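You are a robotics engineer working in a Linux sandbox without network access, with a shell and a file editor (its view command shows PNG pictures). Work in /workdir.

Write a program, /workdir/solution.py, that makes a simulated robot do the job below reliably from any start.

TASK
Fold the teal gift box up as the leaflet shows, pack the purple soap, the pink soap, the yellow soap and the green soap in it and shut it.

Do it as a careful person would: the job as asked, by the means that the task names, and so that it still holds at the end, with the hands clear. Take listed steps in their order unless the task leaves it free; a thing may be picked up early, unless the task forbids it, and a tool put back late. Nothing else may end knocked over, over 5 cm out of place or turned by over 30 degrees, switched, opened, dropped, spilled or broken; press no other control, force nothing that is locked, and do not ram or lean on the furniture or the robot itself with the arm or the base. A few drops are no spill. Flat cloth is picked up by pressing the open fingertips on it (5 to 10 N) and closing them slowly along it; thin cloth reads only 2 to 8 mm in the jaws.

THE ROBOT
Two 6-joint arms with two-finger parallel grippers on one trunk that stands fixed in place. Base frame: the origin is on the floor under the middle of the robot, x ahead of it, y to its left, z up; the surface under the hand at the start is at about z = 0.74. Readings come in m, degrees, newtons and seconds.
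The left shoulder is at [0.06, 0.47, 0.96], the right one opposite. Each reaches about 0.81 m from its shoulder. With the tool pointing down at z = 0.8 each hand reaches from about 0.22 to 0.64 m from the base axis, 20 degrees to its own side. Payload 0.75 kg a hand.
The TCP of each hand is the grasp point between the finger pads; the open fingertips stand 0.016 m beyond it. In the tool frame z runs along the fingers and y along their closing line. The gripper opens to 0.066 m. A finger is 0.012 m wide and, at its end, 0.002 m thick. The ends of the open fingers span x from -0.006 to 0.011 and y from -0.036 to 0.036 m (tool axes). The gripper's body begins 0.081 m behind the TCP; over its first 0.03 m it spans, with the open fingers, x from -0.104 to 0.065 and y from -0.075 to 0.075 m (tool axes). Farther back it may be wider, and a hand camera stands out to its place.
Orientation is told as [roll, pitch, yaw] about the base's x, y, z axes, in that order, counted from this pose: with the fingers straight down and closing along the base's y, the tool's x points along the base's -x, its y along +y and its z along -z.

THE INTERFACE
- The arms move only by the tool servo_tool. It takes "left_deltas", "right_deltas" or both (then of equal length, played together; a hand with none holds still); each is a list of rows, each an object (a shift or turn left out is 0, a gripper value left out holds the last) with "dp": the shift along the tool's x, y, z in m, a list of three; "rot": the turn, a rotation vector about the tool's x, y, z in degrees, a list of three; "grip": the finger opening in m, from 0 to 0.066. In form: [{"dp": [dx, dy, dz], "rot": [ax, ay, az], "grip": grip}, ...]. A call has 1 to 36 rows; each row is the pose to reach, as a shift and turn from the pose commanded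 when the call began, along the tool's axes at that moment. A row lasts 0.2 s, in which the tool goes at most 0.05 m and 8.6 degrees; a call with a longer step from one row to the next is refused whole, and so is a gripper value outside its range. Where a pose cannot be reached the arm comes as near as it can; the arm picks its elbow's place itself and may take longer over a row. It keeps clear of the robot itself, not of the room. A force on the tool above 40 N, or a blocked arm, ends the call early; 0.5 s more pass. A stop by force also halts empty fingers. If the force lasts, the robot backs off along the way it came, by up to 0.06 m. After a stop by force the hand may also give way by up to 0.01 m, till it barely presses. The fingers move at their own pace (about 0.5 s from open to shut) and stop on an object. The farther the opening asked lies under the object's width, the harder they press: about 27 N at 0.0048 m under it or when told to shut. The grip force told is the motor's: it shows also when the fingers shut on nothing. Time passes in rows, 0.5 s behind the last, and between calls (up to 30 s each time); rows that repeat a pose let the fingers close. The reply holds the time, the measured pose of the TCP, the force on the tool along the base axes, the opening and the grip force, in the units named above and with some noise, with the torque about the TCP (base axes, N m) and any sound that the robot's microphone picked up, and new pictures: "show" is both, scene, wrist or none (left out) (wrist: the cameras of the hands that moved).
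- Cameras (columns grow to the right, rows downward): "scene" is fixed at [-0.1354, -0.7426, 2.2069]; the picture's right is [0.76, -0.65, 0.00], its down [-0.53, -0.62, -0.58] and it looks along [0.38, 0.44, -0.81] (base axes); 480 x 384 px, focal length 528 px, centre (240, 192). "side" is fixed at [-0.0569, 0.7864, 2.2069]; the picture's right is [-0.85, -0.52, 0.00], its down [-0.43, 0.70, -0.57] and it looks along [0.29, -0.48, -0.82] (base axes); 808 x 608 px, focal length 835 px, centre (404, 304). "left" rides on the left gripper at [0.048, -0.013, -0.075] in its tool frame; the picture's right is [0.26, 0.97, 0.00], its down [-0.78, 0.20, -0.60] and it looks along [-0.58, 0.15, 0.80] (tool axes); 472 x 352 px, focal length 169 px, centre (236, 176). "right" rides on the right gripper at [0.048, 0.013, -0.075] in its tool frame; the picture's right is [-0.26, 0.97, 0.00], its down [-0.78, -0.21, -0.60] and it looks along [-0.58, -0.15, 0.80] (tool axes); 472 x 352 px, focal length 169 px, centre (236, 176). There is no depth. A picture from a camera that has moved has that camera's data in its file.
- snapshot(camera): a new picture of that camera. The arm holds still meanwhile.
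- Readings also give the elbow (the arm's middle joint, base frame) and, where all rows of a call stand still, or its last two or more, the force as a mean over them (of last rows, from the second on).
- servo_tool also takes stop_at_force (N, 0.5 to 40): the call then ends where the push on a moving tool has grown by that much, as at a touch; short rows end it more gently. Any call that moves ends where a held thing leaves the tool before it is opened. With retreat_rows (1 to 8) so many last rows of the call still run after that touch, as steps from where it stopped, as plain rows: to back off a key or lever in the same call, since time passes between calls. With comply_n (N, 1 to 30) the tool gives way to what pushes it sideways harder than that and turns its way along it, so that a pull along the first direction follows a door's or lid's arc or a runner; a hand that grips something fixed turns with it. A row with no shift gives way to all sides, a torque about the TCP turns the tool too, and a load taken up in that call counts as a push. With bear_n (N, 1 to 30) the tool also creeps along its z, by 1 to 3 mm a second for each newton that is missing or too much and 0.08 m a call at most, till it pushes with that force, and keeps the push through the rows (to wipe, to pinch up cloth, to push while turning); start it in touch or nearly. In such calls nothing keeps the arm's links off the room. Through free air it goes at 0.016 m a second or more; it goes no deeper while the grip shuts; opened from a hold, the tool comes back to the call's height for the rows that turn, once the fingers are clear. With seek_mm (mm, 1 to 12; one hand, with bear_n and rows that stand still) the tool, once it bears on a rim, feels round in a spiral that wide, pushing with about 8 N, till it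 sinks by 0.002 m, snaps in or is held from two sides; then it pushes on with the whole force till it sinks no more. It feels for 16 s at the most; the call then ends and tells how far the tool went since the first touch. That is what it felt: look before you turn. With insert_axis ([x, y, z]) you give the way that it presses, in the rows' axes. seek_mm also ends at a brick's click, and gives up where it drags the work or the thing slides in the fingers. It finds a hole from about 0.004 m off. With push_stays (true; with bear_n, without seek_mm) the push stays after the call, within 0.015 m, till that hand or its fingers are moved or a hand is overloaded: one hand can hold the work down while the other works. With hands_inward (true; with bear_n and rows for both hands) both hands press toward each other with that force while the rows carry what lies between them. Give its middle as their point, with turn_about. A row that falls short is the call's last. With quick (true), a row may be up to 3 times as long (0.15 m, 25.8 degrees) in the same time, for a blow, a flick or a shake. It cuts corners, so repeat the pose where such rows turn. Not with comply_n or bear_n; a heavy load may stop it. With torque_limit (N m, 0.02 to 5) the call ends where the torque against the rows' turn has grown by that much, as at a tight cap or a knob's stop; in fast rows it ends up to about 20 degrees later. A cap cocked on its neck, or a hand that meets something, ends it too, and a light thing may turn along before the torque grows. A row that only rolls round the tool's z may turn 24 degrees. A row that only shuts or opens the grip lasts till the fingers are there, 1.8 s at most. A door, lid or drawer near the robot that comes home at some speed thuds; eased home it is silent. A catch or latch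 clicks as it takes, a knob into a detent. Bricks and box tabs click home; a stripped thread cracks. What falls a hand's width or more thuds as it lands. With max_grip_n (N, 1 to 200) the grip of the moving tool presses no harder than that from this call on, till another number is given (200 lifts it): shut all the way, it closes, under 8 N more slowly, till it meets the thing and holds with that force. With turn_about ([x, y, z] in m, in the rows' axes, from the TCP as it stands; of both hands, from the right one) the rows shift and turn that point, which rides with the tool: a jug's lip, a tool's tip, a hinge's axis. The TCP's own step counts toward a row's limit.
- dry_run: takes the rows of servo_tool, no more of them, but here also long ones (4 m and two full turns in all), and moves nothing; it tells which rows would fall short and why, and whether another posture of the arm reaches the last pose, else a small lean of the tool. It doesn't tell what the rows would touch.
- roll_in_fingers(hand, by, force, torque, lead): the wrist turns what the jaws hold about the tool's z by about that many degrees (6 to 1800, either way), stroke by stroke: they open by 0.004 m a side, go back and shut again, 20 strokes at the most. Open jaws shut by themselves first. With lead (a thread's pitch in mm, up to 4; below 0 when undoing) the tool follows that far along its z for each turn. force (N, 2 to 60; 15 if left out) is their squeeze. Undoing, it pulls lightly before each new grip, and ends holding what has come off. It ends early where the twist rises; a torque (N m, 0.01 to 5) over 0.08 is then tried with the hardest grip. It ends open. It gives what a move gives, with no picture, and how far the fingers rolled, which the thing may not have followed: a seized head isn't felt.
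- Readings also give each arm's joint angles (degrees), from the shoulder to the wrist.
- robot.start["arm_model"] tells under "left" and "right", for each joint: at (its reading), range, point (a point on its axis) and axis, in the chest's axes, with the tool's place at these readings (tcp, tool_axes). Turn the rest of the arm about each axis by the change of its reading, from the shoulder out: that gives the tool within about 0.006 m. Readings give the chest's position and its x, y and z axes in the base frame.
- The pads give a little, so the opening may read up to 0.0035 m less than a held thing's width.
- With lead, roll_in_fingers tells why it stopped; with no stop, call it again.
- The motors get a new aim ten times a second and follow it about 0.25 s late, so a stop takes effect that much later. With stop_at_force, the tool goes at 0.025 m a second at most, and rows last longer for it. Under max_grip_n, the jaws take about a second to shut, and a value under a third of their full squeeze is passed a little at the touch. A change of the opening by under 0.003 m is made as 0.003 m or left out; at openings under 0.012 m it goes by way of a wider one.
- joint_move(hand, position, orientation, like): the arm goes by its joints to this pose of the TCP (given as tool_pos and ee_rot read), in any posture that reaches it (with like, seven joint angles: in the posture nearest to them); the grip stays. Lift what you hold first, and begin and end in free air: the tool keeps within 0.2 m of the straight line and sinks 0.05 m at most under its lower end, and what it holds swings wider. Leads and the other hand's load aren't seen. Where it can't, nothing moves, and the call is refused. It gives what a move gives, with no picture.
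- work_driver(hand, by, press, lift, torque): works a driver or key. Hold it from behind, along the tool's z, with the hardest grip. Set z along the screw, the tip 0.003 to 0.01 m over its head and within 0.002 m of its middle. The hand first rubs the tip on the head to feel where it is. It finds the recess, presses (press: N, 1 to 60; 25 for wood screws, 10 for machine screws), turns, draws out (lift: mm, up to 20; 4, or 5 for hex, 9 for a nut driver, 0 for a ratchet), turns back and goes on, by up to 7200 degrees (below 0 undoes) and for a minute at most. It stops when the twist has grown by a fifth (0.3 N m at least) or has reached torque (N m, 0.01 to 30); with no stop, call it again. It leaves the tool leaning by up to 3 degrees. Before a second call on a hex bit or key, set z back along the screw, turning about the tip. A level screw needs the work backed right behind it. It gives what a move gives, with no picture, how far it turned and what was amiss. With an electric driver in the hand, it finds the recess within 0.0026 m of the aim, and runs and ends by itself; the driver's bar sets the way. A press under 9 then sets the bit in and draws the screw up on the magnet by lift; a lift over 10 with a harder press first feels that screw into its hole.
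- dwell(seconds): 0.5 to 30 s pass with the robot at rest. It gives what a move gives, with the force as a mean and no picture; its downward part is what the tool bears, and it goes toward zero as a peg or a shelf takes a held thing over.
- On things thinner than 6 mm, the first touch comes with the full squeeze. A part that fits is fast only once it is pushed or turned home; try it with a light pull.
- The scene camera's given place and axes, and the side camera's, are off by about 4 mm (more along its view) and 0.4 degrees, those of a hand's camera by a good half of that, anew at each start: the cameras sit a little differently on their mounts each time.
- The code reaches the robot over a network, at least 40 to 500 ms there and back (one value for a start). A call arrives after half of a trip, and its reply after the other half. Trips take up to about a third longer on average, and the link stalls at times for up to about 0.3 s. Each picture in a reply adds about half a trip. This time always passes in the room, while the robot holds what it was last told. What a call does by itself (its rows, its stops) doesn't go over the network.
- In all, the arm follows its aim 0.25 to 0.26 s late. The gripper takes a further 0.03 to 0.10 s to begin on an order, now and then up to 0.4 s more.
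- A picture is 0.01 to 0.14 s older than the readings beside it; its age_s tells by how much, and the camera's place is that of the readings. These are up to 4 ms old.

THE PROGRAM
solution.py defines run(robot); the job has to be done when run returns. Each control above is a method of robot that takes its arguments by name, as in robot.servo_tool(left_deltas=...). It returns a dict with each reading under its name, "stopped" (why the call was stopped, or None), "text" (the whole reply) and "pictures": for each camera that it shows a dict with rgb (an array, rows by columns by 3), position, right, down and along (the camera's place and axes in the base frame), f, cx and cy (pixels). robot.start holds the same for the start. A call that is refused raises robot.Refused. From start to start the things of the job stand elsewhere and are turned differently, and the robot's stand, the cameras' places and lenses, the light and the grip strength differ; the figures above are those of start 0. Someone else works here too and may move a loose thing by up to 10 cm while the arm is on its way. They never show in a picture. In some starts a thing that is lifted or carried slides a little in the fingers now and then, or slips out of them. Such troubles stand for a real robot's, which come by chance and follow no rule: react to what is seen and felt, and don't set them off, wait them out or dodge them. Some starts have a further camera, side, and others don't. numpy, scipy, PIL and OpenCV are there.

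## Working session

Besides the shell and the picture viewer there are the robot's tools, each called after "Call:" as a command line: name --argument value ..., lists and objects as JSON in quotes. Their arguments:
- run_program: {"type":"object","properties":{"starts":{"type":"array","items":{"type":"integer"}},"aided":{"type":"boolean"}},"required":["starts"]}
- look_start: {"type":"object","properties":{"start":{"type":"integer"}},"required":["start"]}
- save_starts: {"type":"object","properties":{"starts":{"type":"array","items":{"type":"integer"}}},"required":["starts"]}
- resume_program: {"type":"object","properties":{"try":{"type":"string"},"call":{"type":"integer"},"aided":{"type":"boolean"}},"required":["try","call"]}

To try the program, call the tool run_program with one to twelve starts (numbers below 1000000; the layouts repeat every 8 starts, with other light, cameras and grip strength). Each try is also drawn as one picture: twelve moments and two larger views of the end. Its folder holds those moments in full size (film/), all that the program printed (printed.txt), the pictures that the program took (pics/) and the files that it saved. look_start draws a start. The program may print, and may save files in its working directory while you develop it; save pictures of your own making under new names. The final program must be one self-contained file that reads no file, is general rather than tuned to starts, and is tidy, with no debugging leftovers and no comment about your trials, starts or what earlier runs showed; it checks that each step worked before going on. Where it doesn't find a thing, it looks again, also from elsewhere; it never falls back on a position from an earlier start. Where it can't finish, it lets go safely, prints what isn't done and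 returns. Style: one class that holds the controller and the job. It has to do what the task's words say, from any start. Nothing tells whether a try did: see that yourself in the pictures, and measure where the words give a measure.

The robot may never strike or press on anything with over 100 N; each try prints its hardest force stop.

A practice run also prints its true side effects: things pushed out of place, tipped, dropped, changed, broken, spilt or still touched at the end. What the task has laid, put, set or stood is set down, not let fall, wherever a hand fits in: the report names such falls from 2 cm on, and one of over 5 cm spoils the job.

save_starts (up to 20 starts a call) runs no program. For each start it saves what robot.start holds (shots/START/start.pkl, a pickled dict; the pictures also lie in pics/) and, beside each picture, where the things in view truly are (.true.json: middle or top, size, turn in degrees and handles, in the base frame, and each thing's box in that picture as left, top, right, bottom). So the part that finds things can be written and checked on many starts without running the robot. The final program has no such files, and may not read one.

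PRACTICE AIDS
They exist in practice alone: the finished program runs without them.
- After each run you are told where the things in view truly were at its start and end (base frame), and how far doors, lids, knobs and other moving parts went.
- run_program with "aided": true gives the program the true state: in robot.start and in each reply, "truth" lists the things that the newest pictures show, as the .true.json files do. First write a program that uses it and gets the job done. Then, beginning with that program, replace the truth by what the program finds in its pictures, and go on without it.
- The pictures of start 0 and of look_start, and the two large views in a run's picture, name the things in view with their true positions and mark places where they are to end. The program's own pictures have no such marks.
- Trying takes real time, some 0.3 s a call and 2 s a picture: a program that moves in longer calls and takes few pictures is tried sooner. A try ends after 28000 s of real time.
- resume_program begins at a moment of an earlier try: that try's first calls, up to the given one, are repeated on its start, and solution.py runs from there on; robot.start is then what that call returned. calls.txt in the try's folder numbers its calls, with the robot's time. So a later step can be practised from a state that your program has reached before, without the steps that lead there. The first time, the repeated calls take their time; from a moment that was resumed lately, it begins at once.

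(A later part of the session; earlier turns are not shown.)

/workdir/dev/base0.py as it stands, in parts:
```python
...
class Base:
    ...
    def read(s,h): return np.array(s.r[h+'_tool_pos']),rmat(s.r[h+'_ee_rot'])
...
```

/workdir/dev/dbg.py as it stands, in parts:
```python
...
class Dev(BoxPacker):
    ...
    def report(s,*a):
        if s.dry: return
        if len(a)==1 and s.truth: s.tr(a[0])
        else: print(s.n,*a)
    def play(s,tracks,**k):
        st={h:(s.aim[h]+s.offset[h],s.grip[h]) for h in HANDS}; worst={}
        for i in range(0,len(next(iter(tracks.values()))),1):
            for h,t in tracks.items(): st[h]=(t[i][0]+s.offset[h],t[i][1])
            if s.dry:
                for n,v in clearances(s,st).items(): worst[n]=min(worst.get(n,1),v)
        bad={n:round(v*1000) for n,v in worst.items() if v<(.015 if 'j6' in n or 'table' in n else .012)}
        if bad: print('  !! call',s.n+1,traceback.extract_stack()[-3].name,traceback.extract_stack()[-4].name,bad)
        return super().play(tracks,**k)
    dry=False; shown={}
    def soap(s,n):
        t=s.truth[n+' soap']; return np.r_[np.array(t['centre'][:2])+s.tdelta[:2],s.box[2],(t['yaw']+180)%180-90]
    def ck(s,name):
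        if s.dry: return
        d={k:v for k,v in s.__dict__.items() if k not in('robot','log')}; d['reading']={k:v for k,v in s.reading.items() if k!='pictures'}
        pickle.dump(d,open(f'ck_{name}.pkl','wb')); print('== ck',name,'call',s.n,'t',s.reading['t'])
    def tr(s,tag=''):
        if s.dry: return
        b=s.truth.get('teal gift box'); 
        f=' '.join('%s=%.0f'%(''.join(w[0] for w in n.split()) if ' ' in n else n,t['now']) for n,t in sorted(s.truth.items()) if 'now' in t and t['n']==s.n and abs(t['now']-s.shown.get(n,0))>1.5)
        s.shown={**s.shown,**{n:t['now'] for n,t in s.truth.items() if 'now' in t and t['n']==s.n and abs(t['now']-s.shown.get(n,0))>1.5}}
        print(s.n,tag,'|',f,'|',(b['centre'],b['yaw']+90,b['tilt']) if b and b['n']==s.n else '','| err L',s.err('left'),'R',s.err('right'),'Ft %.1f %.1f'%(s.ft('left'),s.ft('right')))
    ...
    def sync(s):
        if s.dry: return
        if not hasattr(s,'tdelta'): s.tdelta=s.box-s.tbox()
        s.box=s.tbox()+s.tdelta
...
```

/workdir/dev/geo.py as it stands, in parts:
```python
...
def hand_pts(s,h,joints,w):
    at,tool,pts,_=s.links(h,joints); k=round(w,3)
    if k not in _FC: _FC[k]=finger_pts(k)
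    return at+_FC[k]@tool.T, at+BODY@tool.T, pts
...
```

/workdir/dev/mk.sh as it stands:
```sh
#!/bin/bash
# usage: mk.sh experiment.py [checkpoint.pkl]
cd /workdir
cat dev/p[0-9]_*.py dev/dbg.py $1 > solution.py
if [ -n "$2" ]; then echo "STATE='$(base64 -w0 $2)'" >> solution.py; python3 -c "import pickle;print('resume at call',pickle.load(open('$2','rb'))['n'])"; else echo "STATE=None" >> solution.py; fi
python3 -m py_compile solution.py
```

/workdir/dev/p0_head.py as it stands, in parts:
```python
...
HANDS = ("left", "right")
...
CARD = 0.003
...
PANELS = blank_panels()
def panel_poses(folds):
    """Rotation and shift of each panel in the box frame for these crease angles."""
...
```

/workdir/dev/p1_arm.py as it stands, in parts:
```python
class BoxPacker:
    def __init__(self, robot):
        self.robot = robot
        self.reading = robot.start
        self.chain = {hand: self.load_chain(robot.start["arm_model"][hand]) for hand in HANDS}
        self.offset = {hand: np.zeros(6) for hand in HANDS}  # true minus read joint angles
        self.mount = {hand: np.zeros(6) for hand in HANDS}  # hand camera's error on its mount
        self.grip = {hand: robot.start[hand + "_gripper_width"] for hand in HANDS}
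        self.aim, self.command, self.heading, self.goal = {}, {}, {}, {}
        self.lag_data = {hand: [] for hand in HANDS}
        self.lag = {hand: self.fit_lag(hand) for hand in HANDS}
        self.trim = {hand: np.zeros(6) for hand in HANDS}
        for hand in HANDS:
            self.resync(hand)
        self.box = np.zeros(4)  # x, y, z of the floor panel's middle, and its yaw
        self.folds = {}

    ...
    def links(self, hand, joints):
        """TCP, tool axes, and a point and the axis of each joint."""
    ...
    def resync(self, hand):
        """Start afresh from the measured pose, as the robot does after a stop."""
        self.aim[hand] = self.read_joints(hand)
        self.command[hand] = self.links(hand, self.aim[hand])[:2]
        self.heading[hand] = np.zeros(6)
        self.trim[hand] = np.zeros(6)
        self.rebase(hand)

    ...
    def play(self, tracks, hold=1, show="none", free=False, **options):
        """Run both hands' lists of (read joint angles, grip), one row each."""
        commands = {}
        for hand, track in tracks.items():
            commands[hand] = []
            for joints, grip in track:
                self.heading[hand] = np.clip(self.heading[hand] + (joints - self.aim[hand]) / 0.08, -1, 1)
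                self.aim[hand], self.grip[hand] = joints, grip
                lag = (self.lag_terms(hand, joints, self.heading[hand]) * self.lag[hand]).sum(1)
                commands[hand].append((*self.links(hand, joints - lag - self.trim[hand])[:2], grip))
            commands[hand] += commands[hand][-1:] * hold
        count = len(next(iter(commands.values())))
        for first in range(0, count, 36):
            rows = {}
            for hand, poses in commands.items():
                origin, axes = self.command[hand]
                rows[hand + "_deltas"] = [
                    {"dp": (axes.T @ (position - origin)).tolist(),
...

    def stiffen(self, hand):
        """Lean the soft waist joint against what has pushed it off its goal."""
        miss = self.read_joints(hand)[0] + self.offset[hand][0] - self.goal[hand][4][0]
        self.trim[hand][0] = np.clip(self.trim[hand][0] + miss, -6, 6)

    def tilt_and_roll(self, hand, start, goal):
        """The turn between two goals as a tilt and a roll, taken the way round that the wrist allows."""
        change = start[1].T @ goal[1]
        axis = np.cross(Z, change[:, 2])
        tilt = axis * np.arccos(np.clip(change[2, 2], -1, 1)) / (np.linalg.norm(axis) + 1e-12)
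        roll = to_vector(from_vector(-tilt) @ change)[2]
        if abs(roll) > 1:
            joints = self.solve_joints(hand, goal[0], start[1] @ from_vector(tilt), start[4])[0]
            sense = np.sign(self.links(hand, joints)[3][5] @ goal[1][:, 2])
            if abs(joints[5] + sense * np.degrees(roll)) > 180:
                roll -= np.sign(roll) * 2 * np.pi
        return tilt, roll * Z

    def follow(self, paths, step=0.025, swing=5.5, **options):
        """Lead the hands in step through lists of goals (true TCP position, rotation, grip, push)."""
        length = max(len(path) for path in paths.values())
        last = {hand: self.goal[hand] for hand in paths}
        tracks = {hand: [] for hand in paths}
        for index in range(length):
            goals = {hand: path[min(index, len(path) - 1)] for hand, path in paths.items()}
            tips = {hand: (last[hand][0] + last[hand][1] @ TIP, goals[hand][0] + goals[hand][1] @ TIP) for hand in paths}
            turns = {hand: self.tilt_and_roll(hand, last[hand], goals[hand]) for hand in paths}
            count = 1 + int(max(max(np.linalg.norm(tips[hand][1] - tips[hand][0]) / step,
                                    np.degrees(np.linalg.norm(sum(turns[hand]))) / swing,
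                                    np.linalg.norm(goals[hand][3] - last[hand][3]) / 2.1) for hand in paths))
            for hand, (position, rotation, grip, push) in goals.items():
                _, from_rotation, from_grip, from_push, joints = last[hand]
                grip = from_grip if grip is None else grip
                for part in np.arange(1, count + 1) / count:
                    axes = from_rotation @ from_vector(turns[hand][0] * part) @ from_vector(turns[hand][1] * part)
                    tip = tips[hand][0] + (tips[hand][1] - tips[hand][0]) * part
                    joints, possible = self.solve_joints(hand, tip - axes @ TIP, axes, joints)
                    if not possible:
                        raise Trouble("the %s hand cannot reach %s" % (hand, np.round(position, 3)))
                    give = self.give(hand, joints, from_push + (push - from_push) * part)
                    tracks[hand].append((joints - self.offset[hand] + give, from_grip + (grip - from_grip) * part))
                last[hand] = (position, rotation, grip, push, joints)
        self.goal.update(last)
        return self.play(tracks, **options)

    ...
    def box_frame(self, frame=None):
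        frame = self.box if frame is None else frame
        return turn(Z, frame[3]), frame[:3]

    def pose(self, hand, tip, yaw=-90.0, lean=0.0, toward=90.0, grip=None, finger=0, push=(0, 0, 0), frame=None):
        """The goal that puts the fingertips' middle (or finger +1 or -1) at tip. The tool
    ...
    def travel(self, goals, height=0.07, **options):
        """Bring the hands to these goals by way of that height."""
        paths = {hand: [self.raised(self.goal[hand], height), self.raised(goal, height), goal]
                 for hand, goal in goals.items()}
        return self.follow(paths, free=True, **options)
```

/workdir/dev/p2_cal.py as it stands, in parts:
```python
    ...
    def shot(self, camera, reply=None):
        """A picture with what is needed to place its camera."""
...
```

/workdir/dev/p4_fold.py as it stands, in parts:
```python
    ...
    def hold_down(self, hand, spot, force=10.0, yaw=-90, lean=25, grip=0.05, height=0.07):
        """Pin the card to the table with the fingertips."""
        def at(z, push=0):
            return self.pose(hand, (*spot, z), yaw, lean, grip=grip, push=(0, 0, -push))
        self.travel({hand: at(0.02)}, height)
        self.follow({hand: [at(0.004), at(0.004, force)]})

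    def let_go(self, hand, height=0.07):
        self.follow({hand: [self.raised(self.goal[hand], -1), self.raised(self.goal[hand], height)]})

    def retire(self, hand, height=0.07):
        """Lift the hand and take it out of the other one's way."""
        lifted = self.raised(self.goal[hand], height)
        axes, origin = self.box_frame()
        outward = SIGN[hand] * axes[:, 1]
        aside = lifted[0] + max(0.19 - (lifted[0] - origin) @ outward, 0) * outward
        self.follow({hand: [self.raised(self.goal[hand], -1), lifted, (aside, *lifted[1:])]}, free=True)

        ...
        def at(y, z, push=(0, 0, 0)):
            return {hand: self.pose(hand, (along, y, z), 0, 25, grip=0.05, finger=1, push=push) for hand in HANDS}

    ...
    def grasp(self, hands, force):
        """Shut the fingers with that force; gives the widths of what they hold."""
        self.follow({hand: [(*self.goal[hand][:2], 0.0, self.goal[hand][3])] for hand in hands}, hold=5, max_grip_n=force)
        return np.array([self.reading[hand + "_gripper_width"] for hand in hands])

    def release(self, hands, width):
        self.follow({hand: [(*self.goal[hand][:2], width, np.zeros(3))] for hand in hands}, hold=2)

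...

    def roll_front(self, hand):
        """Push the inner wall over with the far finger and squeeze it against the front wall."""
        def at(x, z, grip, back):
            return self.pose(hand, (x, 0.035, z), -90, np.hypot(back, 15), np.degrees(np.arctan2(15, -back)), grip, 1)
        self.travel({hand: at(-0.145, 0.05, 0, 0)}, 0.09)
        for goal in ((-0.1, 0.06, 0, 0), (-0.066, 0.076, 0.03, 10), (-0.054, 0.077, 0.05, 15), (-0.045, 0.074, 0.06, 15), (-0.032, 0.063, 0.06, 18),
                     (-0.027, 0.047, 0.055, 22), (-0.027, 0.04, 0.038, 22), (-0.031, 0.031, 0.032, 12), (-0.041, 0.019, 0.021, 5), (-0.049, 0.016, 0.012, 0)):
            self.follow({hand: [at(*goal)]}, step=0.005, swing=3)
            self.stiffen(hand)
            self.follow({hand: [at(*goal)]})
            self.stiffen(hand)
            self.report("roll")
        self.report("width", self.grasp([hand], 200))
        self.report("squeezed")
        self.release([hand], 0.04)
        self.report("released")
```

View /tmp/a.png

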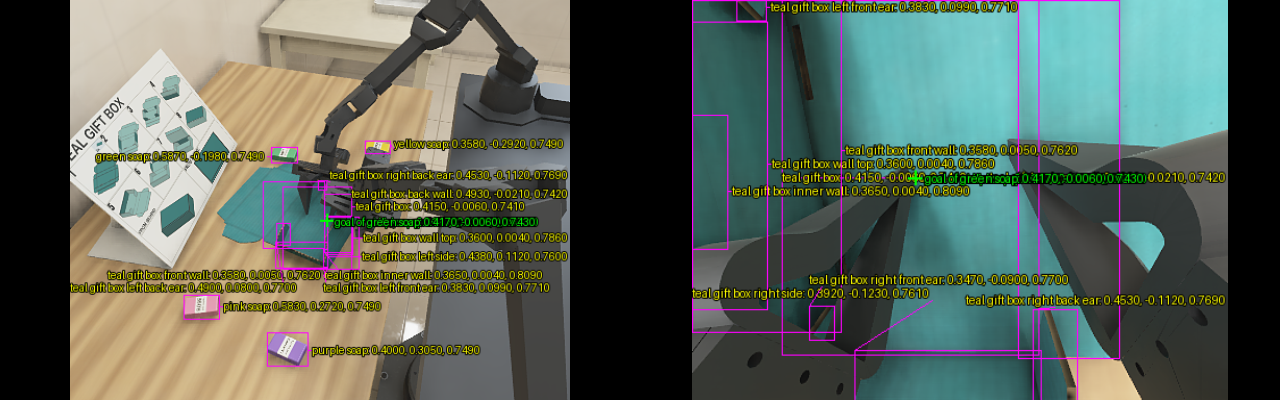

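```bash
cd /workdir; cat >> dev/geo.py <<'E'
def _panel_pts():
    out={}
    for n,(_,_,_,o) in PANELS.items():
        o=np.array(o); g=np.stack(np.meshgrid(np.arange(o[:,0].min(),o[:,0].max()+.001,.0055),np.arange(o[:,1].min(),o[:,1].max()+.001,.0055)),-1).reshape(-1,2)
        g=np.array([p for p in g if cv2.pointPolygonTest((o*1000).astype(np.float32),tuple(p*1000),True)>-1]+list(o)); out[n]=np.c_[g,np.full(len(g),CARD/2)]
    return out
PP=_panel_pts()
_cl=clearances
def clearances(s,state):
    out=_cl(s,state); T=panel_poses(s.folds); A,o=s.box_frame()
    names=np.concatenate([[n]*len(p) for n,p in PP.items()]); P=np.vstack([p@T[n][0].T+T[n][1] for n,p in PP.items()])@A.T+o
    tree=cKDTree(P)
    for h in HANDS:
        d,i=tree.query(hand_pts(s,h,*state[h])[1]); out[h+' body/'+names[i[d.argmin()]]]=d.min()
    return out
E
python3 - <<'E'
p='/workdir/dev/p4_fold.py'; t=open(p).read()
t=t.replace("self.travel({hand: at(-0.145, 0.05, 0, 0)}, 0.09)","self.travel({hand: at(-0.145, 0.045, 0, 0)}, 0.09)")
t=t.replace("((-0.1, 0.06, 0, 0), (-0.066","((-0.11, 0.055, 0, 8), (-0.066")
open(p,'w').write(t)
E
cat > dev/e13.py <<'E'
def main(s):
    s.folds={'left side':76,'right side':76,'front':90,'top':20,'inner':20,**{h+e:86 for h in HANDS for e in(' front ear',' back ear')}}
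    s.let_go('right',.03); s.hold_down('right', (0.07, -0.01), 20, yaw=90, lean=30,height=.03)
    s.roll_front('left'); s.trim['left']*=0; s.let_go('left'); s.retire('left'); s.retire('right'); s.sync(); s.tr('after')
    s.ck('rolled'); s.shot('left'); s.shot('right')
E
dev/mk.sh dev/e13.py runs/028_start5/ck_front.pkl; python3 dev/dry.py
```

```text
resume at call 93
  !! call 94 let_go main {'right body/right side': 1, 'right body/inner': 1}
  !! call 96 hold_down main {'right table': 7, 'right body/right side': 1, 'right body/right back ear': 1}
  !! call 97 travel roll_front {'left stand': 9, 'right table': 7, 'right body/right side': 2}
  !! call 98 roll_front main {'left stand': 12, 'right table': 7, 'right body/right side': 2}
  !! call 99 roll_front main {'right table': 7, 'right body/right side': 2}
  !! call 100 roll_front main {'right table': 7, 'right body/right side': 2}
  !! call 101 roll_front main {'right table': 7, 'right body/right side': 2}
  !! call 102 roll_front main {'right table': 7, 'right body/right side': 2}
  !! call 103 roll_front main {'right table': 7, 'right body/right side': 2}
  !! call 104 roll_front main {'right table': 7, 'right body/right side': 2}
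  !! call 105 roll_front main {'right table': 7, 'right body/right side': 2}
  !! call 106 roll_front main {'right table': 7, 'right body/right side': 2}
  !! call 107 roll_front main {'right table': 7, 'right body/right side': 2}
  !! call 108 roll_front main {'right table': 7, 'right body/right side': 2}
  !! call 109 roll_front main {'right table': 7, 'right body/right side': 2}
  !! call 110 roll_front main {'right table': 7, 'right body/right side': 2}
  !! call 111 roll_front main {'right table': 7, 'right body/right side': 2}
  !! call 112 roll_front main {'right table': 7, 'right body/right side': 2}
  !! call 113 roll_front main {'right table': 7, 'right body/right side': 2}
  !! call 114 roll_front main {'right table': 7, 'right body/right side': 2}
  !! call 115 roll_front main {'right table': 7, 'right body/right side': 2}
  !! call 116 roll_front main {'right table': 7, 'left body/inner': 10, 'right body/right side': 2}
  !! call 117 roll_front main {'right table': 7, 'left body/inner': 10, 'right body/right side': 2}
  !! call 118 grasp roll_front {'right table': 7, 'left body/inner': 10, 'right body/right side': 2}
  !! call 119 release roll_front {'right table': 7, 'left body/inner': 10, 'right body/right side': 2}
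  !! call 120 let_go main {'right table': 7, 'left body/inner': 10, 'right body/right side': 2}
  !! call 121 retire main {'right table': 7, 'right body/right side': 2}
  !! call 122 retire main {'right table': 10, 'right body/right side': 1, 'right body/right back ear': 1}
dry: calls 124 time 62
```

```bash
cd /workdir; python3 - <<'E'
p='/workdir/dev/dbg.py'; t=open(p).read()
t=t.replace("        if bad: print(","        bad,s.lastbad={n:v for n,v in bad.items() if v<s.lastbad.get(n,99)-1},bad\n        if bad: print(").replace("shown={}","shown={}; lastbad={}")
open(p,'w').write(t)
E
sed -i "s/s.let_go('right',.03); s.hold_down('right', (0.07, -0.01), 20, yaw=90, lean=30,height=.03)/s.let_go('right',.09); s.hold_down('right', (0.07, 0.0), 20, lean=24,height=.09)/" dev/e13.py
dev/mk.sh dev/e13.py runs/028_start5/ck_front.pkl; python3 dev/dry.py
```

```text
resume at call 93
  !! call 94 let_go main {'right body/right side': 1, 'right body/inner': 1}
  !! call 97 hold_down main {'right body/right back ear': 1}
  !! call 98 travel roll_front {'left stand': 9}
  !! call 117 roll_front main {'left body/inner': 10}
dry: calls 125 time 70
```

```bash
cd /workdir; sed -i "s/(0.07, 0.0), 20, lean=24/(0.055, 0.0), 20, lean=15/" dev/e13.py
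dev/mk.sh dev/e13.py runs/028_start5/ck_front.pkl; python3 dev/dry.py
```

```text
resume at call 93
  !! call 94 let_go main {'right body/right side': 1, 'right body/inner': 1}
  !! call 95 travel hold_down {'hands': 3}
  !! call 97 hold_down main {'right body/inner': 8, 'right body/right back ear': 4}
  !! call 98 travel roll_front {'left stand': 9}
  !! call 115 roll_front main {'hands': 9}
  !! call 117 roll_front main {'hands': 4, 'left body/inner': 10}
  !! call 123 retire main {'right body/inner': 8}
dry: calls 125 time 70
```

```bash
cd /workdir; sed -i "s/(0.055, 0.0), 20, lean=15/(0.06, -0.01), 20, lean=15/; s/s.let_go('right',.09);/s.let_go('right',.09); s.follow({'left':[s.pose('left',(-.1,.12,.1))]});/" dev/e13.py
sed -i 's/(x, 0.035, z), -90, np.hypot(back, 15), np.degrees(np.arctan2(15, -back))/(x, 0.055, z), -90, np.hypot(back, 20), np.degrees(np.arctan2(20, -back))/' dev/p4_fold.py
dev/mk.sh dev/e13.py runs/028_start5/ck_front.pkl; python3 dev/dry.py
```

```text
resume at call 93
  !! call 94 let_go main {'right body/right side': 1, 'right body/inner': 1}
  !! call 98 hold_down main {'right body/right back ear': 1}
  !! call 99 travel roll_front {'left stand': 8}
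  !! call 112 roll_front main {'left j6': 15}
  !! call 118 roll_front main {'hands': 9}
dry: calls 126 time 72
```

Call:
resume_program --try "028_start5" --call 93 --aided true

```text
start 5: the program ran to its end; ended at 414 s after 33 calls; force stops 0; side effects: none; picture: runs/030_start5/film.png
truly, at the start (base frame, m): teal gift box middle [0.403, 0.03, 0.741], turned -87.0 degrees; purple soap middle [0.4, 0.305, 0.749], turned -98.0 degrees; teal gift box inside top [0.404, 0.03, 0.743], turned -87.0 degrees; pink soap middle [0.583, 0.272, 0.749], turned -66.0 degrees; yellow soap middle [0.308, -0.215, 0.749], turned -73.0 degrees; green soap middle [0.587, -0.198, 0.749], turned -85.0 degrees; teal gift box right front ear middle [0.329, -0.106, 0.741], turned to 0.0 degrees (shut 90.0, open 0.0); teal gift box right side middle [0.41, -0.102, 0.741], turned to 0.0 degrees (shut 90.0, open 0.0); teal gift box left side middle [0.395, 0.162, 0.741], turned to 0.0 degrees (shut 90.0, open 0.0); teal gift box left front ear middle [0.314, 0.157, 0.741], turned to 0.0 degrees (shut 90.0, open 0.0); teal gift box front wall middle [0.323, 0.025, 0.741], turned to -0.0 degrees (shut 90.0, open 0.0); teal gift box wall top middle [0.299, 0.024, 0.741], turned to -0.0 degrees (shut 90.0, open 0.0); teal gift box left back ear middle [0.474, 0.166, 0.741], turned to 0.0 degrees (shut 90.0, open 0.0); teal gift box right back ear middle [0.489, -0.097, 0.741], turned to 0.0 degrees (shut 90.0, open 0.0); teal gift box inner wall middle [0.276, 0.023, 0.741], turned to -0.0 degrees (shut 90.0, open 0.0); teal gift box back wall middle [0.482, 0.034, 0.741], turned to -0.0 degrees (shut 90.0, open 0.0)
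truly, at the end (base frame, m): teal gift box middle [0.392, 0.005, 0.742], turned -90.0 degrees; purple soap middle [0.4, 0.305, 0.749], turned -98.0 degrees; teal gift box inside top [0.394, 0.005, 0.743], turned -90.0 degrees; pink soap middle [0.583, 0.272, 0.749], turned -66.0 degrees; yellow soap middle [0.358, -0.292, 0.749], turned -89.0 degrees; green soap middle [0.587, -0.198, 0.749], turned -85.0 degrees; teal gift box right back ear middle [0.45, -0.096, 0.771], turned to 85.8 degrees (shut 90.0, open 0.0); teal gift box left front ear middle [0.34, 0.104, 0.772], turned to 98.7 degrees (shut 90.0, open 0.0); teal gift box right side middle [0.392, -0.117, 0.759], turned to 59.9 degrees (shut 90.0, open 0.0); teal gift box left side middle [0.392, 0.127, 0.76], turned to 61.2 degrees (shut 90.0, open 0.0); teal gift box right lid wing middle [0.549, -0.117, 0.742], turned to 0.4 degrees (shut 90.0, open 0.0); teal gift box right front ear middle [0.341, -0.095, 0.772], turned to 99.3 degrees (shut 90.0, open 0.0); teal gift box left back ear middle [0.45, 0.106, 0.771], turned to 85.7 degrees (shut 90.0, open 0.0); teal gift box inner wall middle [0.339, 0.005, 0.793], turned to 1.5 degrees (shut 90.0, open 0.0); teal gift box wall top middle [0.319, 0.005, 0.781], turned to 81.9 degrees (shut 90.0, open 0.0); teal gift box front wall middle [0.325, 0.005, 0.76], turned to 65.7 degrees (shut 90.0, open 0.0)
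truly, parts that move: teal gift box right front ear turns from 90 (shut) to 0 (open) degrees: 0 at the start, 0 to 99.3 on the way, 99.3 at the end; teal gift box right side turns from 90 (shut) to 0 (open) degrees: 0 at the start, 0 to 74.5 on the way, 59.9 at the end; teal gift box left side turns from 90 (shut) to 0 (open) degrees: 0 at the start, 0 to 76.3 on the way, 61.2 at the end; teal gift box left front ear turns from 90 (shut) to 0 (open) degrees: 0 at the start, 0 to 169.9 on the way, 98.7 at the end; teal gift box front wall turns from 90 (shut) to 0 (open) degrees: -0 at the start, -0 to 113.4 on the way, 65.7 at the end; teal gift box wall top turns from 90 (shut) to 0 (open) degrees: -0 at the start, -0 to 141.4 on the way, 81.9 at the end; teal gift box left back ear turns from 90 (shut) to 0 (open) degrees: 0 at the start, 0 to 85.7 on the way, 85.7 at the end; teal gift box right back ear turns from 90 (shut) to 0 (open) degrees: 0 at the start, 0 to 85.8 on the way, 85.8 at the end
101 roll | front=57 lbe=86 lfe=86 ls=76 rbe=86 rs=74 | ([0.392, 0.006, 0.741], 0.0, 0) | err L [-3  0  5] R [ 2 -3 -1] Ft 2.1 -0.1
103 roll | front=87 inner=4 lfe=89 top=4 | ([0.392, 0.005, 0.741], 0.0, 0) | err L [5 2 5] R [ 2 -3  0] Ft 0.0 -0.2
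105 roll | front=90 | ([0.392, 0.005, 0.741], 0.0, 0) | err L [-2 -2  4] R [ 2 -3  0] Ft 0.9 -0.2
107 roll | front=96 inner=8 lfe=113 ls=74 rs=73 top=10 | ([0.392, 0.005, 0.741], 0.0, 0) | err L [ 0 -2  1] R [ 1 -3  0] Ft 1.6 -0.2
109 roll | front=106 inner=11 lfe=145 ls=66 rs=67 top=15 | ([0.392, 0.005, 0.741], 0.0, 0) | err L [ 3 -2  4] R [ 1 -3  0] Ft 1.1 -0.2
111 roll | front=109 ls=62 rs=62 top=36 | ([0.392, 0.005, 0.741], 0.0, 0) | err L [ 6 -2  7] R [ 1 -3  0] Ft -0.6 -0.2
113 roll | front=112 inner=9 lfe=149 ls=58 rs=58 top=47 | ([0.392, 0.005, 0.741], 0.0, 0) | err L [ 4 -3  7] R [ 1 -3  0] Ft -0.8 -0.2
115 roll | front=113 lfe=154 ls=56 rs=56 top=58 | ([0.392, 0.005, 0.741], 0.0, 0) | err L [ 9 -3 11] R [ 1 -3  0] Ft -2.5 -0.2
117 roll | front=109 inner=7 lfe=170 ls=60 rs=58 top=114 | ([0.392, 0.005, 0.741], 0.0, 0) | err L [ 9 -4 10] R [ 1 -4  0] Ft -3.8 -0.2
119 roll | front=96 inner=0 lfe=166 top=135 | ([0.392, 0.005, 0.741], 0.0, 0) | err L [ 6 -5 14] R [ 1 -4 -1] Ft -3.8 -0.2
120 width [0.0129]
120 squeezed | front=94 inner=-4 top=141 | ([0.391, 0.004, 0.741], 0.0, 0) | err L [ 5 -5 14] R [ 1 -4 -1] Ft -3.8 -0.2
121 released | front=73 inner=6 lfe=157 | ([0.391, 0.004, 0.741], 0.0, 0) | err L [ -8 -11   6] R [ 1 -4 -1] Ft -1.4 -0.2
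124 after | front=66 inner=2 lfe=99 rfe=99 top=82 | ([0.392, 0.005, 0.742], 0.0, 0) | err L [0 0 1] R [ 0 -1 -3] Ft 0.1 -0.1
== ck rolled call 124 t 412.4
```

```bash
cd /workdir
python3 - <<'E'
p='/workdir/dev/p4_fold.py'; t=open(p).read()
t=t[:t.index('    def roll_front(self')]
t+='''    def hold_side(self, hand):
        """Grip a side wall at its foot, stand it upright and pin the box down."""
        def at(y, z, lean, toward, grip, push=0):
            return self.pose(hand, (0.025, y, z), 0, lean, toward, grip, push=(0, 0, -push))
        self.travel({hand: at(0.116, 0.008, 9, 0, 0.042)}, 0.08)
        self.follow({hand: [at(0.112, 0.007, 13, -45, 0.012)]})
        self.report("side width", self.grasp([hand], 200))
        self.follow({hand: [at(0.112, 0.004, 13, -45, 0, 20)]})

    def roll_front(self, hand):
        """Push the inner wall over with the far finger and squeeze it against the front wall."""
        def at(x, z, grip, back, ahead=0.0, down=0.0):
            return self.pose(hand, (x, 0.03, z), -90, np.hypot(back, 18), np.degrees(np.arctan2(18, -back)), grip, 1,
                             (ahead, 0, -down))
        self.travel({hand: at(-0.145, 0.045, 0, 0)}, 0.09)
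        for goal in ((-0.11, 0.055, 0, 8, 0.5), (-0.064, 0.074, 0.03, 12, 0.8), (-0.044, 0.072, 0.06, 15, 1.8, 0.5),
                     (-0.033, 0.061, 0.06, 22, 1.2, 1.5), (-0.027, 0.052, 0.039, 30, 1.5, 2), (-0.024, 0.043, 0.04, 25, 2, 3),
                     (-0.026, 0.03, 0.035, 15, 2, 3), (-0.034, 0.02, 0.026, 8, 2, 2), (-0.043, 0.016, 0.017, 3, 2, 1), (-0.048, 0.016, 0.012, 0, 2, 1)):
            self.follow({hand: [at(*goal)]}, step=0.004, swing=3)
            self.report("roll")
        self.report("width", self.grasp([hand], 200))
        self.report("squeezed")
        self.release([hand], 0.04)
        self.report("released")
'''
open(p,'w').write(t)
E
cat > dev/e13.py <<'E'
def main(s):
    s.folds={'left side':76,'right side':76,'front':90,'top':20,'inner':20,**{h+e:86 for h in HANDS for e in(' front ear',' back ear')}}
    s.hold_side('right'); s.tr('held'); s.ck('held')
    s.roll_front('left'); s.let_go('left'); s.retire('left'); s.release(['right'],.03); s.retire('right'); s.sync(); s.tr('after')
    s.ck('rolled'); s.shot('left'); s.shot('right')
E
cat > dev/e13a.py <<'E'
_m=main
def main(s):
    s.let_go('right',.09); s.follow({'left':[s.pose('left',(-.1,.12,.1))]}); _m(s)
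E
dev/mk.sh "dev/e13.py dev/e13a.py" runs/028_start5/ck_front.pkl; python3 dev/dry.py
```

```text
resume at call 93
  !! call 99 hold_side main {'right body/inner': 4}
  !! call 100 travel roll_front {'left stand': 8}
  !! call 108 roll_front main {'left body/inner': 11}
  !! call 109 roll_front main {'left body/inner': 9}
  !! call 112 release roll_front {'left body/inner': 5}
dry: calls 118 time 60
```

Call:
resume_program --try "028_start5" --call 93 --aided true

```text
start 5: the program ran to its end; ended at 396 s after 22 calls; force stops 1, the hardest at 40 N; side effects: gift is still touched; gift right side is still touched; picture: runs/031_start5/film.png
truly, at the start (base frame, m): teal gift box middle [0.403, 0.03, 0.741], turned -87.0 degrees; purple soap middle [0.4, 0.305, 0.749], turned -98.0 degrees; teal gift box inside top [0.404, 0.03, 0.743], turned -87.0 degrees; pink soap middle [0.583, 0.272, 0.749], turned -66.0 degrees; yellow soap middle [0.308, -0.215, 0.749], turned -73.0 degrees; green soap middle [0.587, -0.198, 0.749], turned -85.0 degrees; teal gift box right front ear middle [0.329, -0.106, 0.741], turned to 0.0 degrees (shut 90.0, open 0.0); teal gift box right side middle [0.41, -0.102, 0.741], turned to 0.0 degrees (shut 90.0, open 0.0); teal gift box left side middle [0.395, 0.162, 0.741], turned to 0.0 degrees (shut 90.0, open 0.0); teal gift box left front ear middle [0.314, 0.157, 0.741], turned to 0.0 degrees (shut 90.0, open 0.0); teal gift box front wall middle [0.323, 0.025, 0.741], turned to -0.0 degrees (shut 90.0, open 0.0); teal gift box wall top middle [0.299, 0.024, 0.741], turned to -0.0 degrees (shut 90.0, open 0.0); teal gift box left back ear middle [0.474, 0.166, 0.741], turned to 0.0 degrees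 (shut 90.0, open 0.0); teal gift box right back ear middle [0.489, -0.097, 0.741], turned to 0.0 degrees (shut 90.0, open 0.0); teal gift box inner wall middle [0.276, 0.023, 0.741], turned to -0.0 degrees (shut 90.0, open 0.0); teal gift box back wall middle [0.482, 0.034, 0.741], turned to -0.0 degrees (shut 90.0, open 0.0)
truly, at the end (base frame, m): teal gift box middle [0.396, 0.009, 0.741], turned -90.0 degrees; purple soap middle [0.4, 0.305, 0.749], turned -98.0 degrees; teal gift box inside top [0.397, 0.009, 0.743], turned -90.0 degrees; pink soap middle [0.583, 0.272, 0.749], turned -66.0 degrees; yellow soap middle [0.358, -0.292, 0.749], turned -89.0 degrees; green soap middle [0.587, -0.198, 0.749], turned -85.0 degrees; teal gift box right side middle [0.395, -0.105, 0.762], turned to 84.3 degrees (shut 90.0, open 0.0); teal gift box right back ear middle [0.453, -0.082, 0.764], turned to 85.8 degrees (shut 90.0, open 0.0); teal gift box right front ear middle [0.338, -0.079, 0.764], turned to 85.7 degrees (shut 90.0, open 0.0); teal gift box left front ear middle [0.338, 0.101, 0.767], turned to 84.2 degrees (shut 90.0, open 0.0); teal gift box left side middle [0.396, 0.125, 0.762], turned to 76.2 degrees (shut 90.0, open 0.0); teal gift box back wall middle [0.476, 0.008, 0.742], turned to 0.0 degrees (shut 90.0, open 0.0); teal gift box right lid wing middle [0.552, -0.114, 0.742], turned to 0.4 degrees (shut 90.0, open 0.0); teal gift box front wall middle [0.324, 0.009, 0.758], turned to 52.2 degrees (shut 90.0, open 0.0); teal gift box inner wall middle [0.327, 0.009, 0.792], turned to 68.8 degrees (shut 90.0, open 0.0); teal gift box wall top middle [0.311, 0.009, 0.777], turned to 25.4 degrees (shut 90.0, open 0.0)
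truly, parts that move: teal gift box right front ear turns from 90 (shut) to 0 (open) degrees: 0 at the start, 0 to 90.3 on the way, 85.7 at the end; teal gift box right side turns from 90 (shut) to 0 (open) degrees: 0 at the start, 0 to 92.3 on the way, 84.3 at the end; teal gift box left side turns from 90 (shut) to 0 (open) degrees: 0 at the start, 0 to 86.9 on the way, 76.2 at the end; teal gift box left front ear turns from 90 (shut) to 0 (open) degrees: 0 at the start, 0 to 98.1 on the way, 84.2 at the end; teal gift box front wall turns from 90 (shut) to 0 (open) degrees: -0 at the start, -0 to 90.8 on the way, 52.2 at the end; teal gift box wall top turns from 90 (shut) to 0 (open) degrees: -0 at the start, -0 to 53.2 on the way, 25.4 at the end; teal gift box left back ear turns from 90 (shut) to 0 (open) degrees: 0 at the start, 0 to 85.7 on the way, 85.6 at the end; teal gift box right back ear turns from 90 (shut) to 0 (open) degrees: 0 at the start, 0 to 85.8 on the way, 85.8 at the end
| ([0.392, 0.007, 0.741], 0.0, 0) | err L [1 0 2] R [2 2 2] Ft -0.2 -0.2
== ck held call 99 t 362.1
101 roll | front=55 | ([0.392, 0.007, 0.741], 0.0, 0) | err L [-2  0  3] R [3 2 2] Ft 1.2 -0.2
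102 roll | front=85 inner=3 lfe=88 top=4 | ([0.393, 0.007, 0.741], 0.0, 0) | err L [-1  0  5] R [3 1 2] Ft 1.1 -0.3
103 roll | front=91 inner=12 lfe=93 top=15 | ([0.394, 0.007, 0.741], 0.0, 0) | err L [2 0 3] R [4 1 2] Ft 1.3 -0.3
104 roll | inner=14 lfe=98 top=39 | ([0.394, 0.007, 0.741], 0.0, 0) | err L [3 0 4] R [4 1 2] Ft 0.4 -0.3
105 roll | inner=32 | ([0.395, 0.007, 0.741], 0.0, 0) | err L [-1 -1  4] R [4 1 2] Ft 1.5 -0.4
106 roll | inner=52 ls=79 | ([0.395, 0.007, 0.741], 0.0, 0) | err L [ 1 -2  5] R [4 2 2] Ft 1.8 -0.4
107 roll | inner=83 lbe=86 lfe=94 ls=82 top=35 | ([0.395, 0.008, 0.741], 0.0, 0) | err L [ 5 -2  5] R [4 2 2] Ft 1.5 -0.4
108 roll | inner=99 | ([0.396, 0.008, 0.741], 0.0, 0) | err L [ 6 -3  9] R [4 2 2] Ft 1.4 -0.4
109 roll | front=89 inner=112 lfe=89 ls=85 top=39 | ([0.396, 0.008, 0.741], 0.0, 0) | err L [ 6 -3  9] R [4 2 2] Ft 1.6 -0.4
110 roll | inner=119 top=43 | ([0.396, 0.008, 0.741], 0.0, 0) | err L [ 7 -3  8] R [4 2 2] Ft 1.6 -0.4
111 width [0.0085]
111 squeezed | front=91 inner=123 ls=87 top=53 | ([0.396, 0.008, 0.741], -1.0, 0) | err L [ 5 -3  7] R [4 2 2] Ft 1.7 -0.4
112 released | front=87 inner=103 top=38 | ([0.396, 0.008, 0.741], -1.0, 0) | err L [9 1 5] R [4 2 2] Ft -1.4 -0.4
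  > 115 stopped in row 1 (right hand): the force on the tool passed its limit at 40 N (the readings are from after the stop); the commanded pose is now the measured one
); s.tr('after')
                                                              ~~~~~~~~~^^^^^^^^^^^^^^^
  File "solution.py", line 683, in release
    self.follow({hand: [(*self.goal[hand][:2], width, np.zeros(3))] for hand in hands}, hold=2)
    ~~~~~~~~~~~^^^^^^^^^^^^^^^^^^^^^^^^^^^^^^^^^^^^^^^^^^^^^^^^^^^^^^^^^^^^^^^^^^^^^^^^^^^^^^^^
  File "solution.py", line 321, in follow
    return self.play(tracks, **options)
           ~~~~~~~~~^^^^^^^^^^^^^^^^^^^
  File "solution.py", line 776, in play
    return super().play(tracks,**k)
           ~~~~~~~~~~~~^^^^^^^^^^^^
  File "solution.py", line 260, in play
    raise Trouble("the arm was stopped: " + str(reply["stopped"] or "out of reach"))
<run_path>.Trouble: the arm was stopped: stopped in row 1 (right hand): the force on the tool passed its limit at 40 N (the readings are from after the stop); the commanded pose is now the measured one
```

```bash
cd /workdir; python3 - <<'E'
p='/workdir/dev/p4_fold.py'; t=open(p).read()
i=t.index('            self.report("roll")')
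t=t[:i]+'''        self.report("width", self.grasp([hand], 6))
        self.report("squeezed")
        self.ck("squeezed")
        for down in (5, 9, 13):
            self.follow({hand: [at(-0.0505, 0.01, 0, 0, 1, down)]}, step=0.002, hold=3)
            self.report("down")
        self.follow({hand: [at(-0.0505, 0.012, 0, 0, 0, 0)]})
        self.release([hand], 0.04)
        self.report("released")
'''
t=t.replace("at(0.112, 0.004, 13, -45, 0, 20)","at(0.112, 0.004, 13, -45, 0, 12)")
t=t.replace("        for goal in ((-0.11, 0.055","        self.follow({hand: [at(*goal) for goal in ((-0.11, 0.055").replace("0.012, 0, 2, 1)):\n            self.follow({hand: [at(*goal)]}, step=0.004, swing=3)","0.012, 0, 2, 1))]}, step=0.004, swing=3)")
open(p,'w').write(t)
E
cat > dev/e13.py <<'E'
def main(s):
    g=s.goal['right']; s.follow({'right':[(*g[:3],g[3]*.6)]})
    s.roll_front('left'); s.let_go('left'); s.retire('left'); s.follow({'right':[(*g[:3],g[3]*0)]}); s.release(['right'],.03); s.retire('right'); s.sync(); s.tr('after')
    s.ck('rolled'); s.shot('left'); s.shot('right')
E
dev/mk.sh "dev/e13.py" runs/031_start5/ck_held.pkl; python3 dev/dry.py
```

```text
resume at call 99
  !! call 100 main run {'right body/inner': 5}
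  !! call 101 travel roll_front {'left stand': 8}
  !! call 102 roll_front main {'left body/inner': 8}
  !! call 105 roll_front main {'left body/inner': 2}
dry: calls 116 time 40
```

Call:
resume_program --try "031_start5" --call 99 --aided true

```text
start 5: the program ran to its end; ended at 403 s after 17 calls; force stops 0; side effects: none; picture: runs/032_start5/film.png
truly, at the start (base frame, m): teal gift box middle [0.403, 0.03, 0.741], turned -87.0 degrees; purple soap middle [0.4, 0.305, 0.749], turned -98.0 degrees; teal gift box inside top [0.404, 0.03, 0.743], turned -87.0 degrees; pink soap middle [0.583, 0.272, 0.749], turned -66.0 degrees; yellow soap middle [0.308, -0.215, 0.749], turned -73.0 degrees; green soap middle [0.587, -0.198, 0.749], turned -85.0 degrees; teal gift box right front ear middle [0.329, -0.106, 0.741], turned to 0.0 degrees (shut 90.0, open 0.0); teal gift box right side middle [0.41, -0.102, 0.741], turned to 0.0 degrees (shut 90.0, open 0.0); teal gift box left side middle [0.395, 0.162, 0.741], turned to 0.0 degrees (shut 90.0, open 0.0); teal gift box left front ear middle [0.314, 0.157, 0.741], turned to 0.0 degrees (shut 90.0, open 0.0); teal gift box front wall middle [0.323, 0.025, 0.741], turned to -0.0 degrees (shut 90.0, open 0.0); teal gift box wall top middle [0.299, 0.024, 0.741], turned to -0.0 degrees (shut 90.0, open 0.0); teal gift box left back ear middle [0.474, 0.166, 0.741], turned to 0.0 degrees (shut 90.0, open 0.0); teal gift box right back ear middle [0.489, -0.097, 0.741], turned to 0.0 degrees (shut 90.0, open 0.0); teal gift box inner wall middle [0.276, 0.023, 0.741], turned to -0.0 degrees (shut 90.0, open 0.0); teal gift box back wall middle [0.482, 0.034, 0.741], turned to -0.0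 degrees (shut 90.0, open 0.0)
truly, at the end (base frame, m): teal gift box middle [0.402, 0.007, 0.742], turned -93.0 degrees; purple soap middle [0.4, 0.305, 0.749], turned -98.0 degrees; teal gift box inside top [0.404, 0.007, 0.743], turned -93.0 degrees; pink soap middle [0.583, 0.272, 0.749], turned -66.0 degrees; yellow soap middle [0.358, -0.292, 0.749], turned -89.0 degrees; green soap middle [0.587, -0.198, 0.749], turned -85.0 degrees; teal gift box right side middle [0.397, -0.11, 0.761], turned to 74.8 degrees (shut 90.0, open 0.0); teal gift box left front ear middle [0.349, 0.101, 0.768], turned to 85.5 degrees (shut 90.0, open 0.0); teal gift box right back ear middle [0.455, -0.09, 0.767], turned to 85.8 degrees (shut 90.0, open 0.0); teal gift box left side middle [0.407, 0.124, 0.762], turned to 75.8 degrees (shut 90.0, open 0.0); teal gift box right front ear middle [0.34, -0.082, 0.768], turned to 85.6 degrees (shut 90.0, open 0.0); teal gift box left back ear middle [0.464, 0.098, 0.767], turned to 85.4 degrees (shut 90.0, open 0.0); teal gift box right lid wing middle [0.553, -0.122, 0.742], turned to 0.4 degrees (shut 90.0, open 0.0); teal gift box inner wall middle [0.301, 0.012, 0.795], turned to 1.2 degrees (shut 90.0, open 0.0); teal gift box wall top middle [0.315, 0.011, 0.776], turned to 1.1 degrees (shut 90.0, open 0.0); teal gift box front wall middle [0.33, 0.01, 0.758], turned to 51.3 degrees (shut 90.0, open 0.0)
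truly, parts that move: teal gift box right front ear turns from 90 (shut) to 0 (open) degrees: 0 at the start, 0 to 90.2 on the way, 85.6 at the end; teal gift box right side turns from 90 (shut) to 0 (open) degrees: 0 at the start, 0 to 92.3 on the way, 74.8 at the end; teal gift box left side turns from 90 (shut) to 0 (open) degrees: 0 at the start, 0 to 76.3 on the way, 75.8 at the end; teal gift box left front ear turns from 90 (shut) to 0 (open) degrees: 0 at the start, 0 to 91.7 on the way, 85.5 at the end; teal gift box front wall turns from 90 (shut) to 0 (open) degrees: -0 at the start, -0 to 90.7 on the way, 51.3 at the end; teal gift box wall top turns from 90 (shut) to 0 (open) degrees: -0 at the start, -0 to 8.6 on the way, 1.1 at the end; teal gift box left back ear turns from 90 (shut) to 0 (open) degrees: 0 at the start, 0 to 85.7 on the way, 85.4 at the end; teal gift box right back ear turns from 90 (shut) to 0 (open) degrees: 0 at the start, 0 to 85.8 on the way, 85.8 at the end
104 width [0.]
104 squeezed | front=90 inner=4 lfe=90 top=5 | ([0.417, 0.0, 0.742], -6.0, 0) | err L [5 1 1] R [15 -7  3] Ft 1.2 -2.5
== ck squeezed call 104 t 380.0
105 down |  | ([0.417, 0.0, 0.741], -6.0, 0) | err L [ 0  4 -2] R [15 -7  3] Ft 0.3 -2.5
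106 down |  | ([0.417, 0.0, 0.741], -6.0, 0) | err L [ 1  5 -3] R [15 -7  3] Ft 0.6 -2.5
107 down |  | ([0.417, 0.0, 0.741], -6.0, 0) | err L [ 1  5 -3] R [15 -7  3] Ft 0.5 -2.5
109 released | inner=6 top=9 | ([0.424, -0.005, 0.742], -7.0, 0) | err L [-10  -5  -2] R [ 20 -13   3] Ft 1.6 -3.7
114 after | front=51 inner=1 lbe=85 lfe=86 rfe=86 rs=75 top=1 | ([0.402, 0.007, 0.742], -3.0, 0) | err L [-1  1  1] R [ 1 -1 -2] Ft 0.2 0.1
== ck rolled call 114 t 401.6
```

```bash
cd /workdir; python3 - <<'E'
p='/workdir/dev/p1_arm.py'; t=open(p).read()
t=t.replace('''            for joints, grip in track:
''','''            for joints, grip, give in track:
''').replace("self.links(hand, joints - lag - self.trim[hand])","self.links(hand, joints + give - lag)")
t=t.replace("tracks[hand].append((joints - self.offset[hand] + give, from_grip + (grip - from_grip) * part))","tracks[hand].append((joints - self.offset[hand], from_grip + (grip - from_grip) * part, give))")
t=t.replace("(read joint angles, grip), one row each","(read joint angles, grip, the joints' give), one row each")
t=t.replace("        self.trim = {hand: np.zeros(6) for hand in HANDS}\n","").replace("        self.trim[hand] = np.zeros(6)\n","")
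i=t.index("    def stiffen(self"); j=t.index("    def tilt_and_roll"); t=t[:i]+t[j:]
open(p,'w').write(t)
E
cat > dev/e13.py <<'E'
def main(s):
    s.folds={'left side':76,'right side':76,'front':90,'top':20,'inner':20,**{h+e:86 for h in HANDS for e in(' front ear',' back ear')}}
    s.hold_side('right'); s.tr('held'); s.ck('held'); g=s.goal['right']
    s.roll_front('left'); s.let_go('left'); s.retire('left'); s.follow({'right':[(*g[:3],g[3]*0)]}); s.release(['right'],.03); s.retire('right'); s.sync(); s.tr('after')
    s.ck('rolled'); s.shot('left'); s.shot('right')
E
sed -i 's/at(0.112, 0.004, 13, -45, 0, 12)/at(0.112, 0.004, 13, -45, 0, 15)/' dev/p4_fold.py
dev/mk.sh "dev/e13.py dev/e13a.py" runs/028_start5/ck_front.pkl; python3 dev/dry.py
```

```text
resume at call 93
  !! call 100 travel roll_front {'left stand': 8}
  !! call 101 roll_front main {'left body/inner': 5}
  !! call 104 roll_front main {'left body/inner': 3}
dry: calls 115 time 59
```

Call:
resume_program --try "028_start5" --call 93 --aided true

```text
start 5: the program ran to its end; ended at 403 s after 22 calls; force stops 0; side effects: none; picture: runs/033_start5/film.png
truly, at the start (base frame, m): teal gift box middle [0.403, 0.03, 0.741], turned -87.0 degrees; purple soap middle [0.4, 0.305, 0.749], turned -98.0 degrees; teal gift box inside top [0.404, 0.03, 0.743], turned -87.0 degrees; pink soap middle [0.583, 0.272, 0.749], turned -66.0 degrees; yellow soap middle [0.308, -0.215, 0.749], turned -73.0 degrees; green soap middle [0.587, -0.198, 0.749], turned -85.0 degrees; teal gift box right front ear middle [0.329, -0.106, 0.741], turned to 0.0 degrees (shut 90.0, open 0.0); teal gift box right side middle [0.41, -0.102, 0.741], turned to 0.0 degrees (shut 90.0, open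 0.0); teal gift box left side middle [0.395, 0.162, 0.741], turned to 0.0 degrees (shut 90.0, open 0.0); teal gift box left front ear middle [0.314, 0.157, 0.741], turned to 0.0 degrees (shut 90.0, open 0.0); teal gift box front wall middle [0.323, 0.025, 0.741], turned to -0.0 degrees (shut 90.0, open 0.0); teal gift box wall top middle [0.299, 0.024, 0.741], turned to -0.0 degrees (shut 90.0, open 0.0); teal gift box left back ear middle [0.474, 0.166, 0.741], turned to 0.0 degrees (shut 90.0, open 0.0); teal gift box right back ear middle [0.489, -0.097, 0.741], turned to 0.0 degrees (shut 90.0, open 0.0); teal gift box inner wall middle [0.276, 0.023, 0.741], turned to -0.0 degrees (shut 90.0, open 0.0); teal gift box back wall middle [0.482, 0.034, 0.741], turned to -0.0 degrees (shut 90.0, open 0.0)
truly, at the end (base frame, m): teal gift box middle [0.395, 0.008, 0.741], turned -90.0 degrees; purple soap middle [0.4, 0.305, 0.749], turned -98.0 degrees; teal gift box inside top [0.397, 0.008, 0.743], turned -90.0 degrees; pink soap middle [0.583, 0.272, 0.749], turned -66.0 degrees; yellow soap middle [0.358, -0.292, 0.749], turned -89.0 degrees; green soap middle [0.587, -0.198, 0.749], turned -85.0 degrees; teal gift box right side middle [0.395, -0.109, 0.761], turned to 74.8 degrees (shut 90.0, open 0.0); teal gift box left side middle [0.395, 0.125, 0.762], turned to 76.3 degrees (shut 90.0, open 0.0); teal gift box left front ear middle [0.338, 0.1, 0.767], turned to 85.6 degrees (shut 90.0, open 0.0); teal gift box right back ear middle [0.452, -0.086, 0.767], turned to 85.8 degrees (shut 90.0, open 0.0); teal gift box right front ear middle [0.337, -0.084, 0.768], turned to 85.7 degrees (shut 90.0, open 0.0); teal gift box left back ear middle [0.453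, 0.102, 0.767], turned to 85.6 degrees (shut 90.0, open 0.0); teal gift box right lid wing middle [0.552, -0.114, 0.742], turned to 0.4 degrees (shut 90.0, open 0.0); teal gift box inner wall middle [0.325, 0.008, 0.792], turned to 72.8 degrees (shut 90.0, open 0.0); teal gift box wall top middle [0.31, 0.008, 0.777], turned to 19.0 degrees (shut 90.0, open 0.0); teal gift box front wall middle [0.323, 0.008, 0.758], turned to 52.2 degrees (shut 90.0, open 0.0)
truly, parts that move: teal gift box right front ear turns from 90 (shut) to 0 (open) degrees: 0 at the start, 0 to 90.3 on the way, 85.7 at the end; teal gift box right side turns from 90 (shut) to 0 (open) degrees: 0 at the start, 0 to 92.3 on the way, 74.8 at the end; teal gift box left side turns from 90 (shut) to 0 (open) degrees: 0 at the start, 0 to 86.5 on the way, 76.3 at the end; teal gift box left front ear turns from 90 (shut) to 0 (open) degrees: 0 at the start, 0 to 95.3 on the way, 85.6 at the end; teal gift box front wall turns from 90 (shut) to 0 (open) degrees: -0 at the start, -0 to 90.9 on the way, 52.2 at the end; teal gift box wall top turns from 90 (shut) to 0 (open) degrees: -0 at the start, -0 to 39.1 on the way, 19 at the end; teal gift box left back ear turns from 90 (shut) to 0 (open) degrees: 0 at the start, 0 to 85.7 on the way, 85.6 at the end; teal gift box right back ear turns from 90 (shut) to 0 (open) degrees: 0 at the start, 0 to 85.8 on the way, 85.8 at the end
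98 side width [0.003]
99 held | front=43 lfe=85 ls=76 rbe=86 rfe=90 rs=92 | ([0.392, 0.007, 0.741], 0.0, 0) | err L [ 2 -1  2] R [2 1 3] Ft -0.2 -0.2
== ck held call 99 t 362.3
103 width [0.0222]
103 squeezed | front=91 inner=108 lbe=86 lfe=92 ls=84 top=31 | ([0.396, 0.007, 0.741], 0.0, 0) | err L [11 -5 15] R [5 1 2] Ft 1.0 -0.6
== ck squeezed call 103 t 378.4
104 down | inner=115 ls=85 top=39 | ([0.396, 0.007, 0.741], 0.0, 0) | err L [ 7 -4  7] R [5 1 2] Ft 0.7 -0.6
105 down | inner=121 lfe=90 | ([0.396, 0.007, 0.741], 0.0, 0) | err L [ 6  1 -3] R [5 1 3] Ft 0.4 -0.6
106 down | inner=124 top=37 | ([0.396, 0.007, 0.741], 0.0, 0) | err L [ 6  4 -6] R [5 1 3] Ft 0.2 -0.6
108 released | front=82 inner=102 top=25 | ([0.395, 0.007, 0.741], 0.0, 0) | err L [7 2 2] R [5 2 2] Ft -0.5 -0.5
113 after | front=52 inner=73 lfe=86 ls=76 rfe=86 rs=75 top=19 | ([0.395, 0.008, 0.741], 0.0, 0) | err L [0 1 2] R [ 1 -1 -3] Ft 0.1 -0.0
== ck rolled call 113 t 401.5
```

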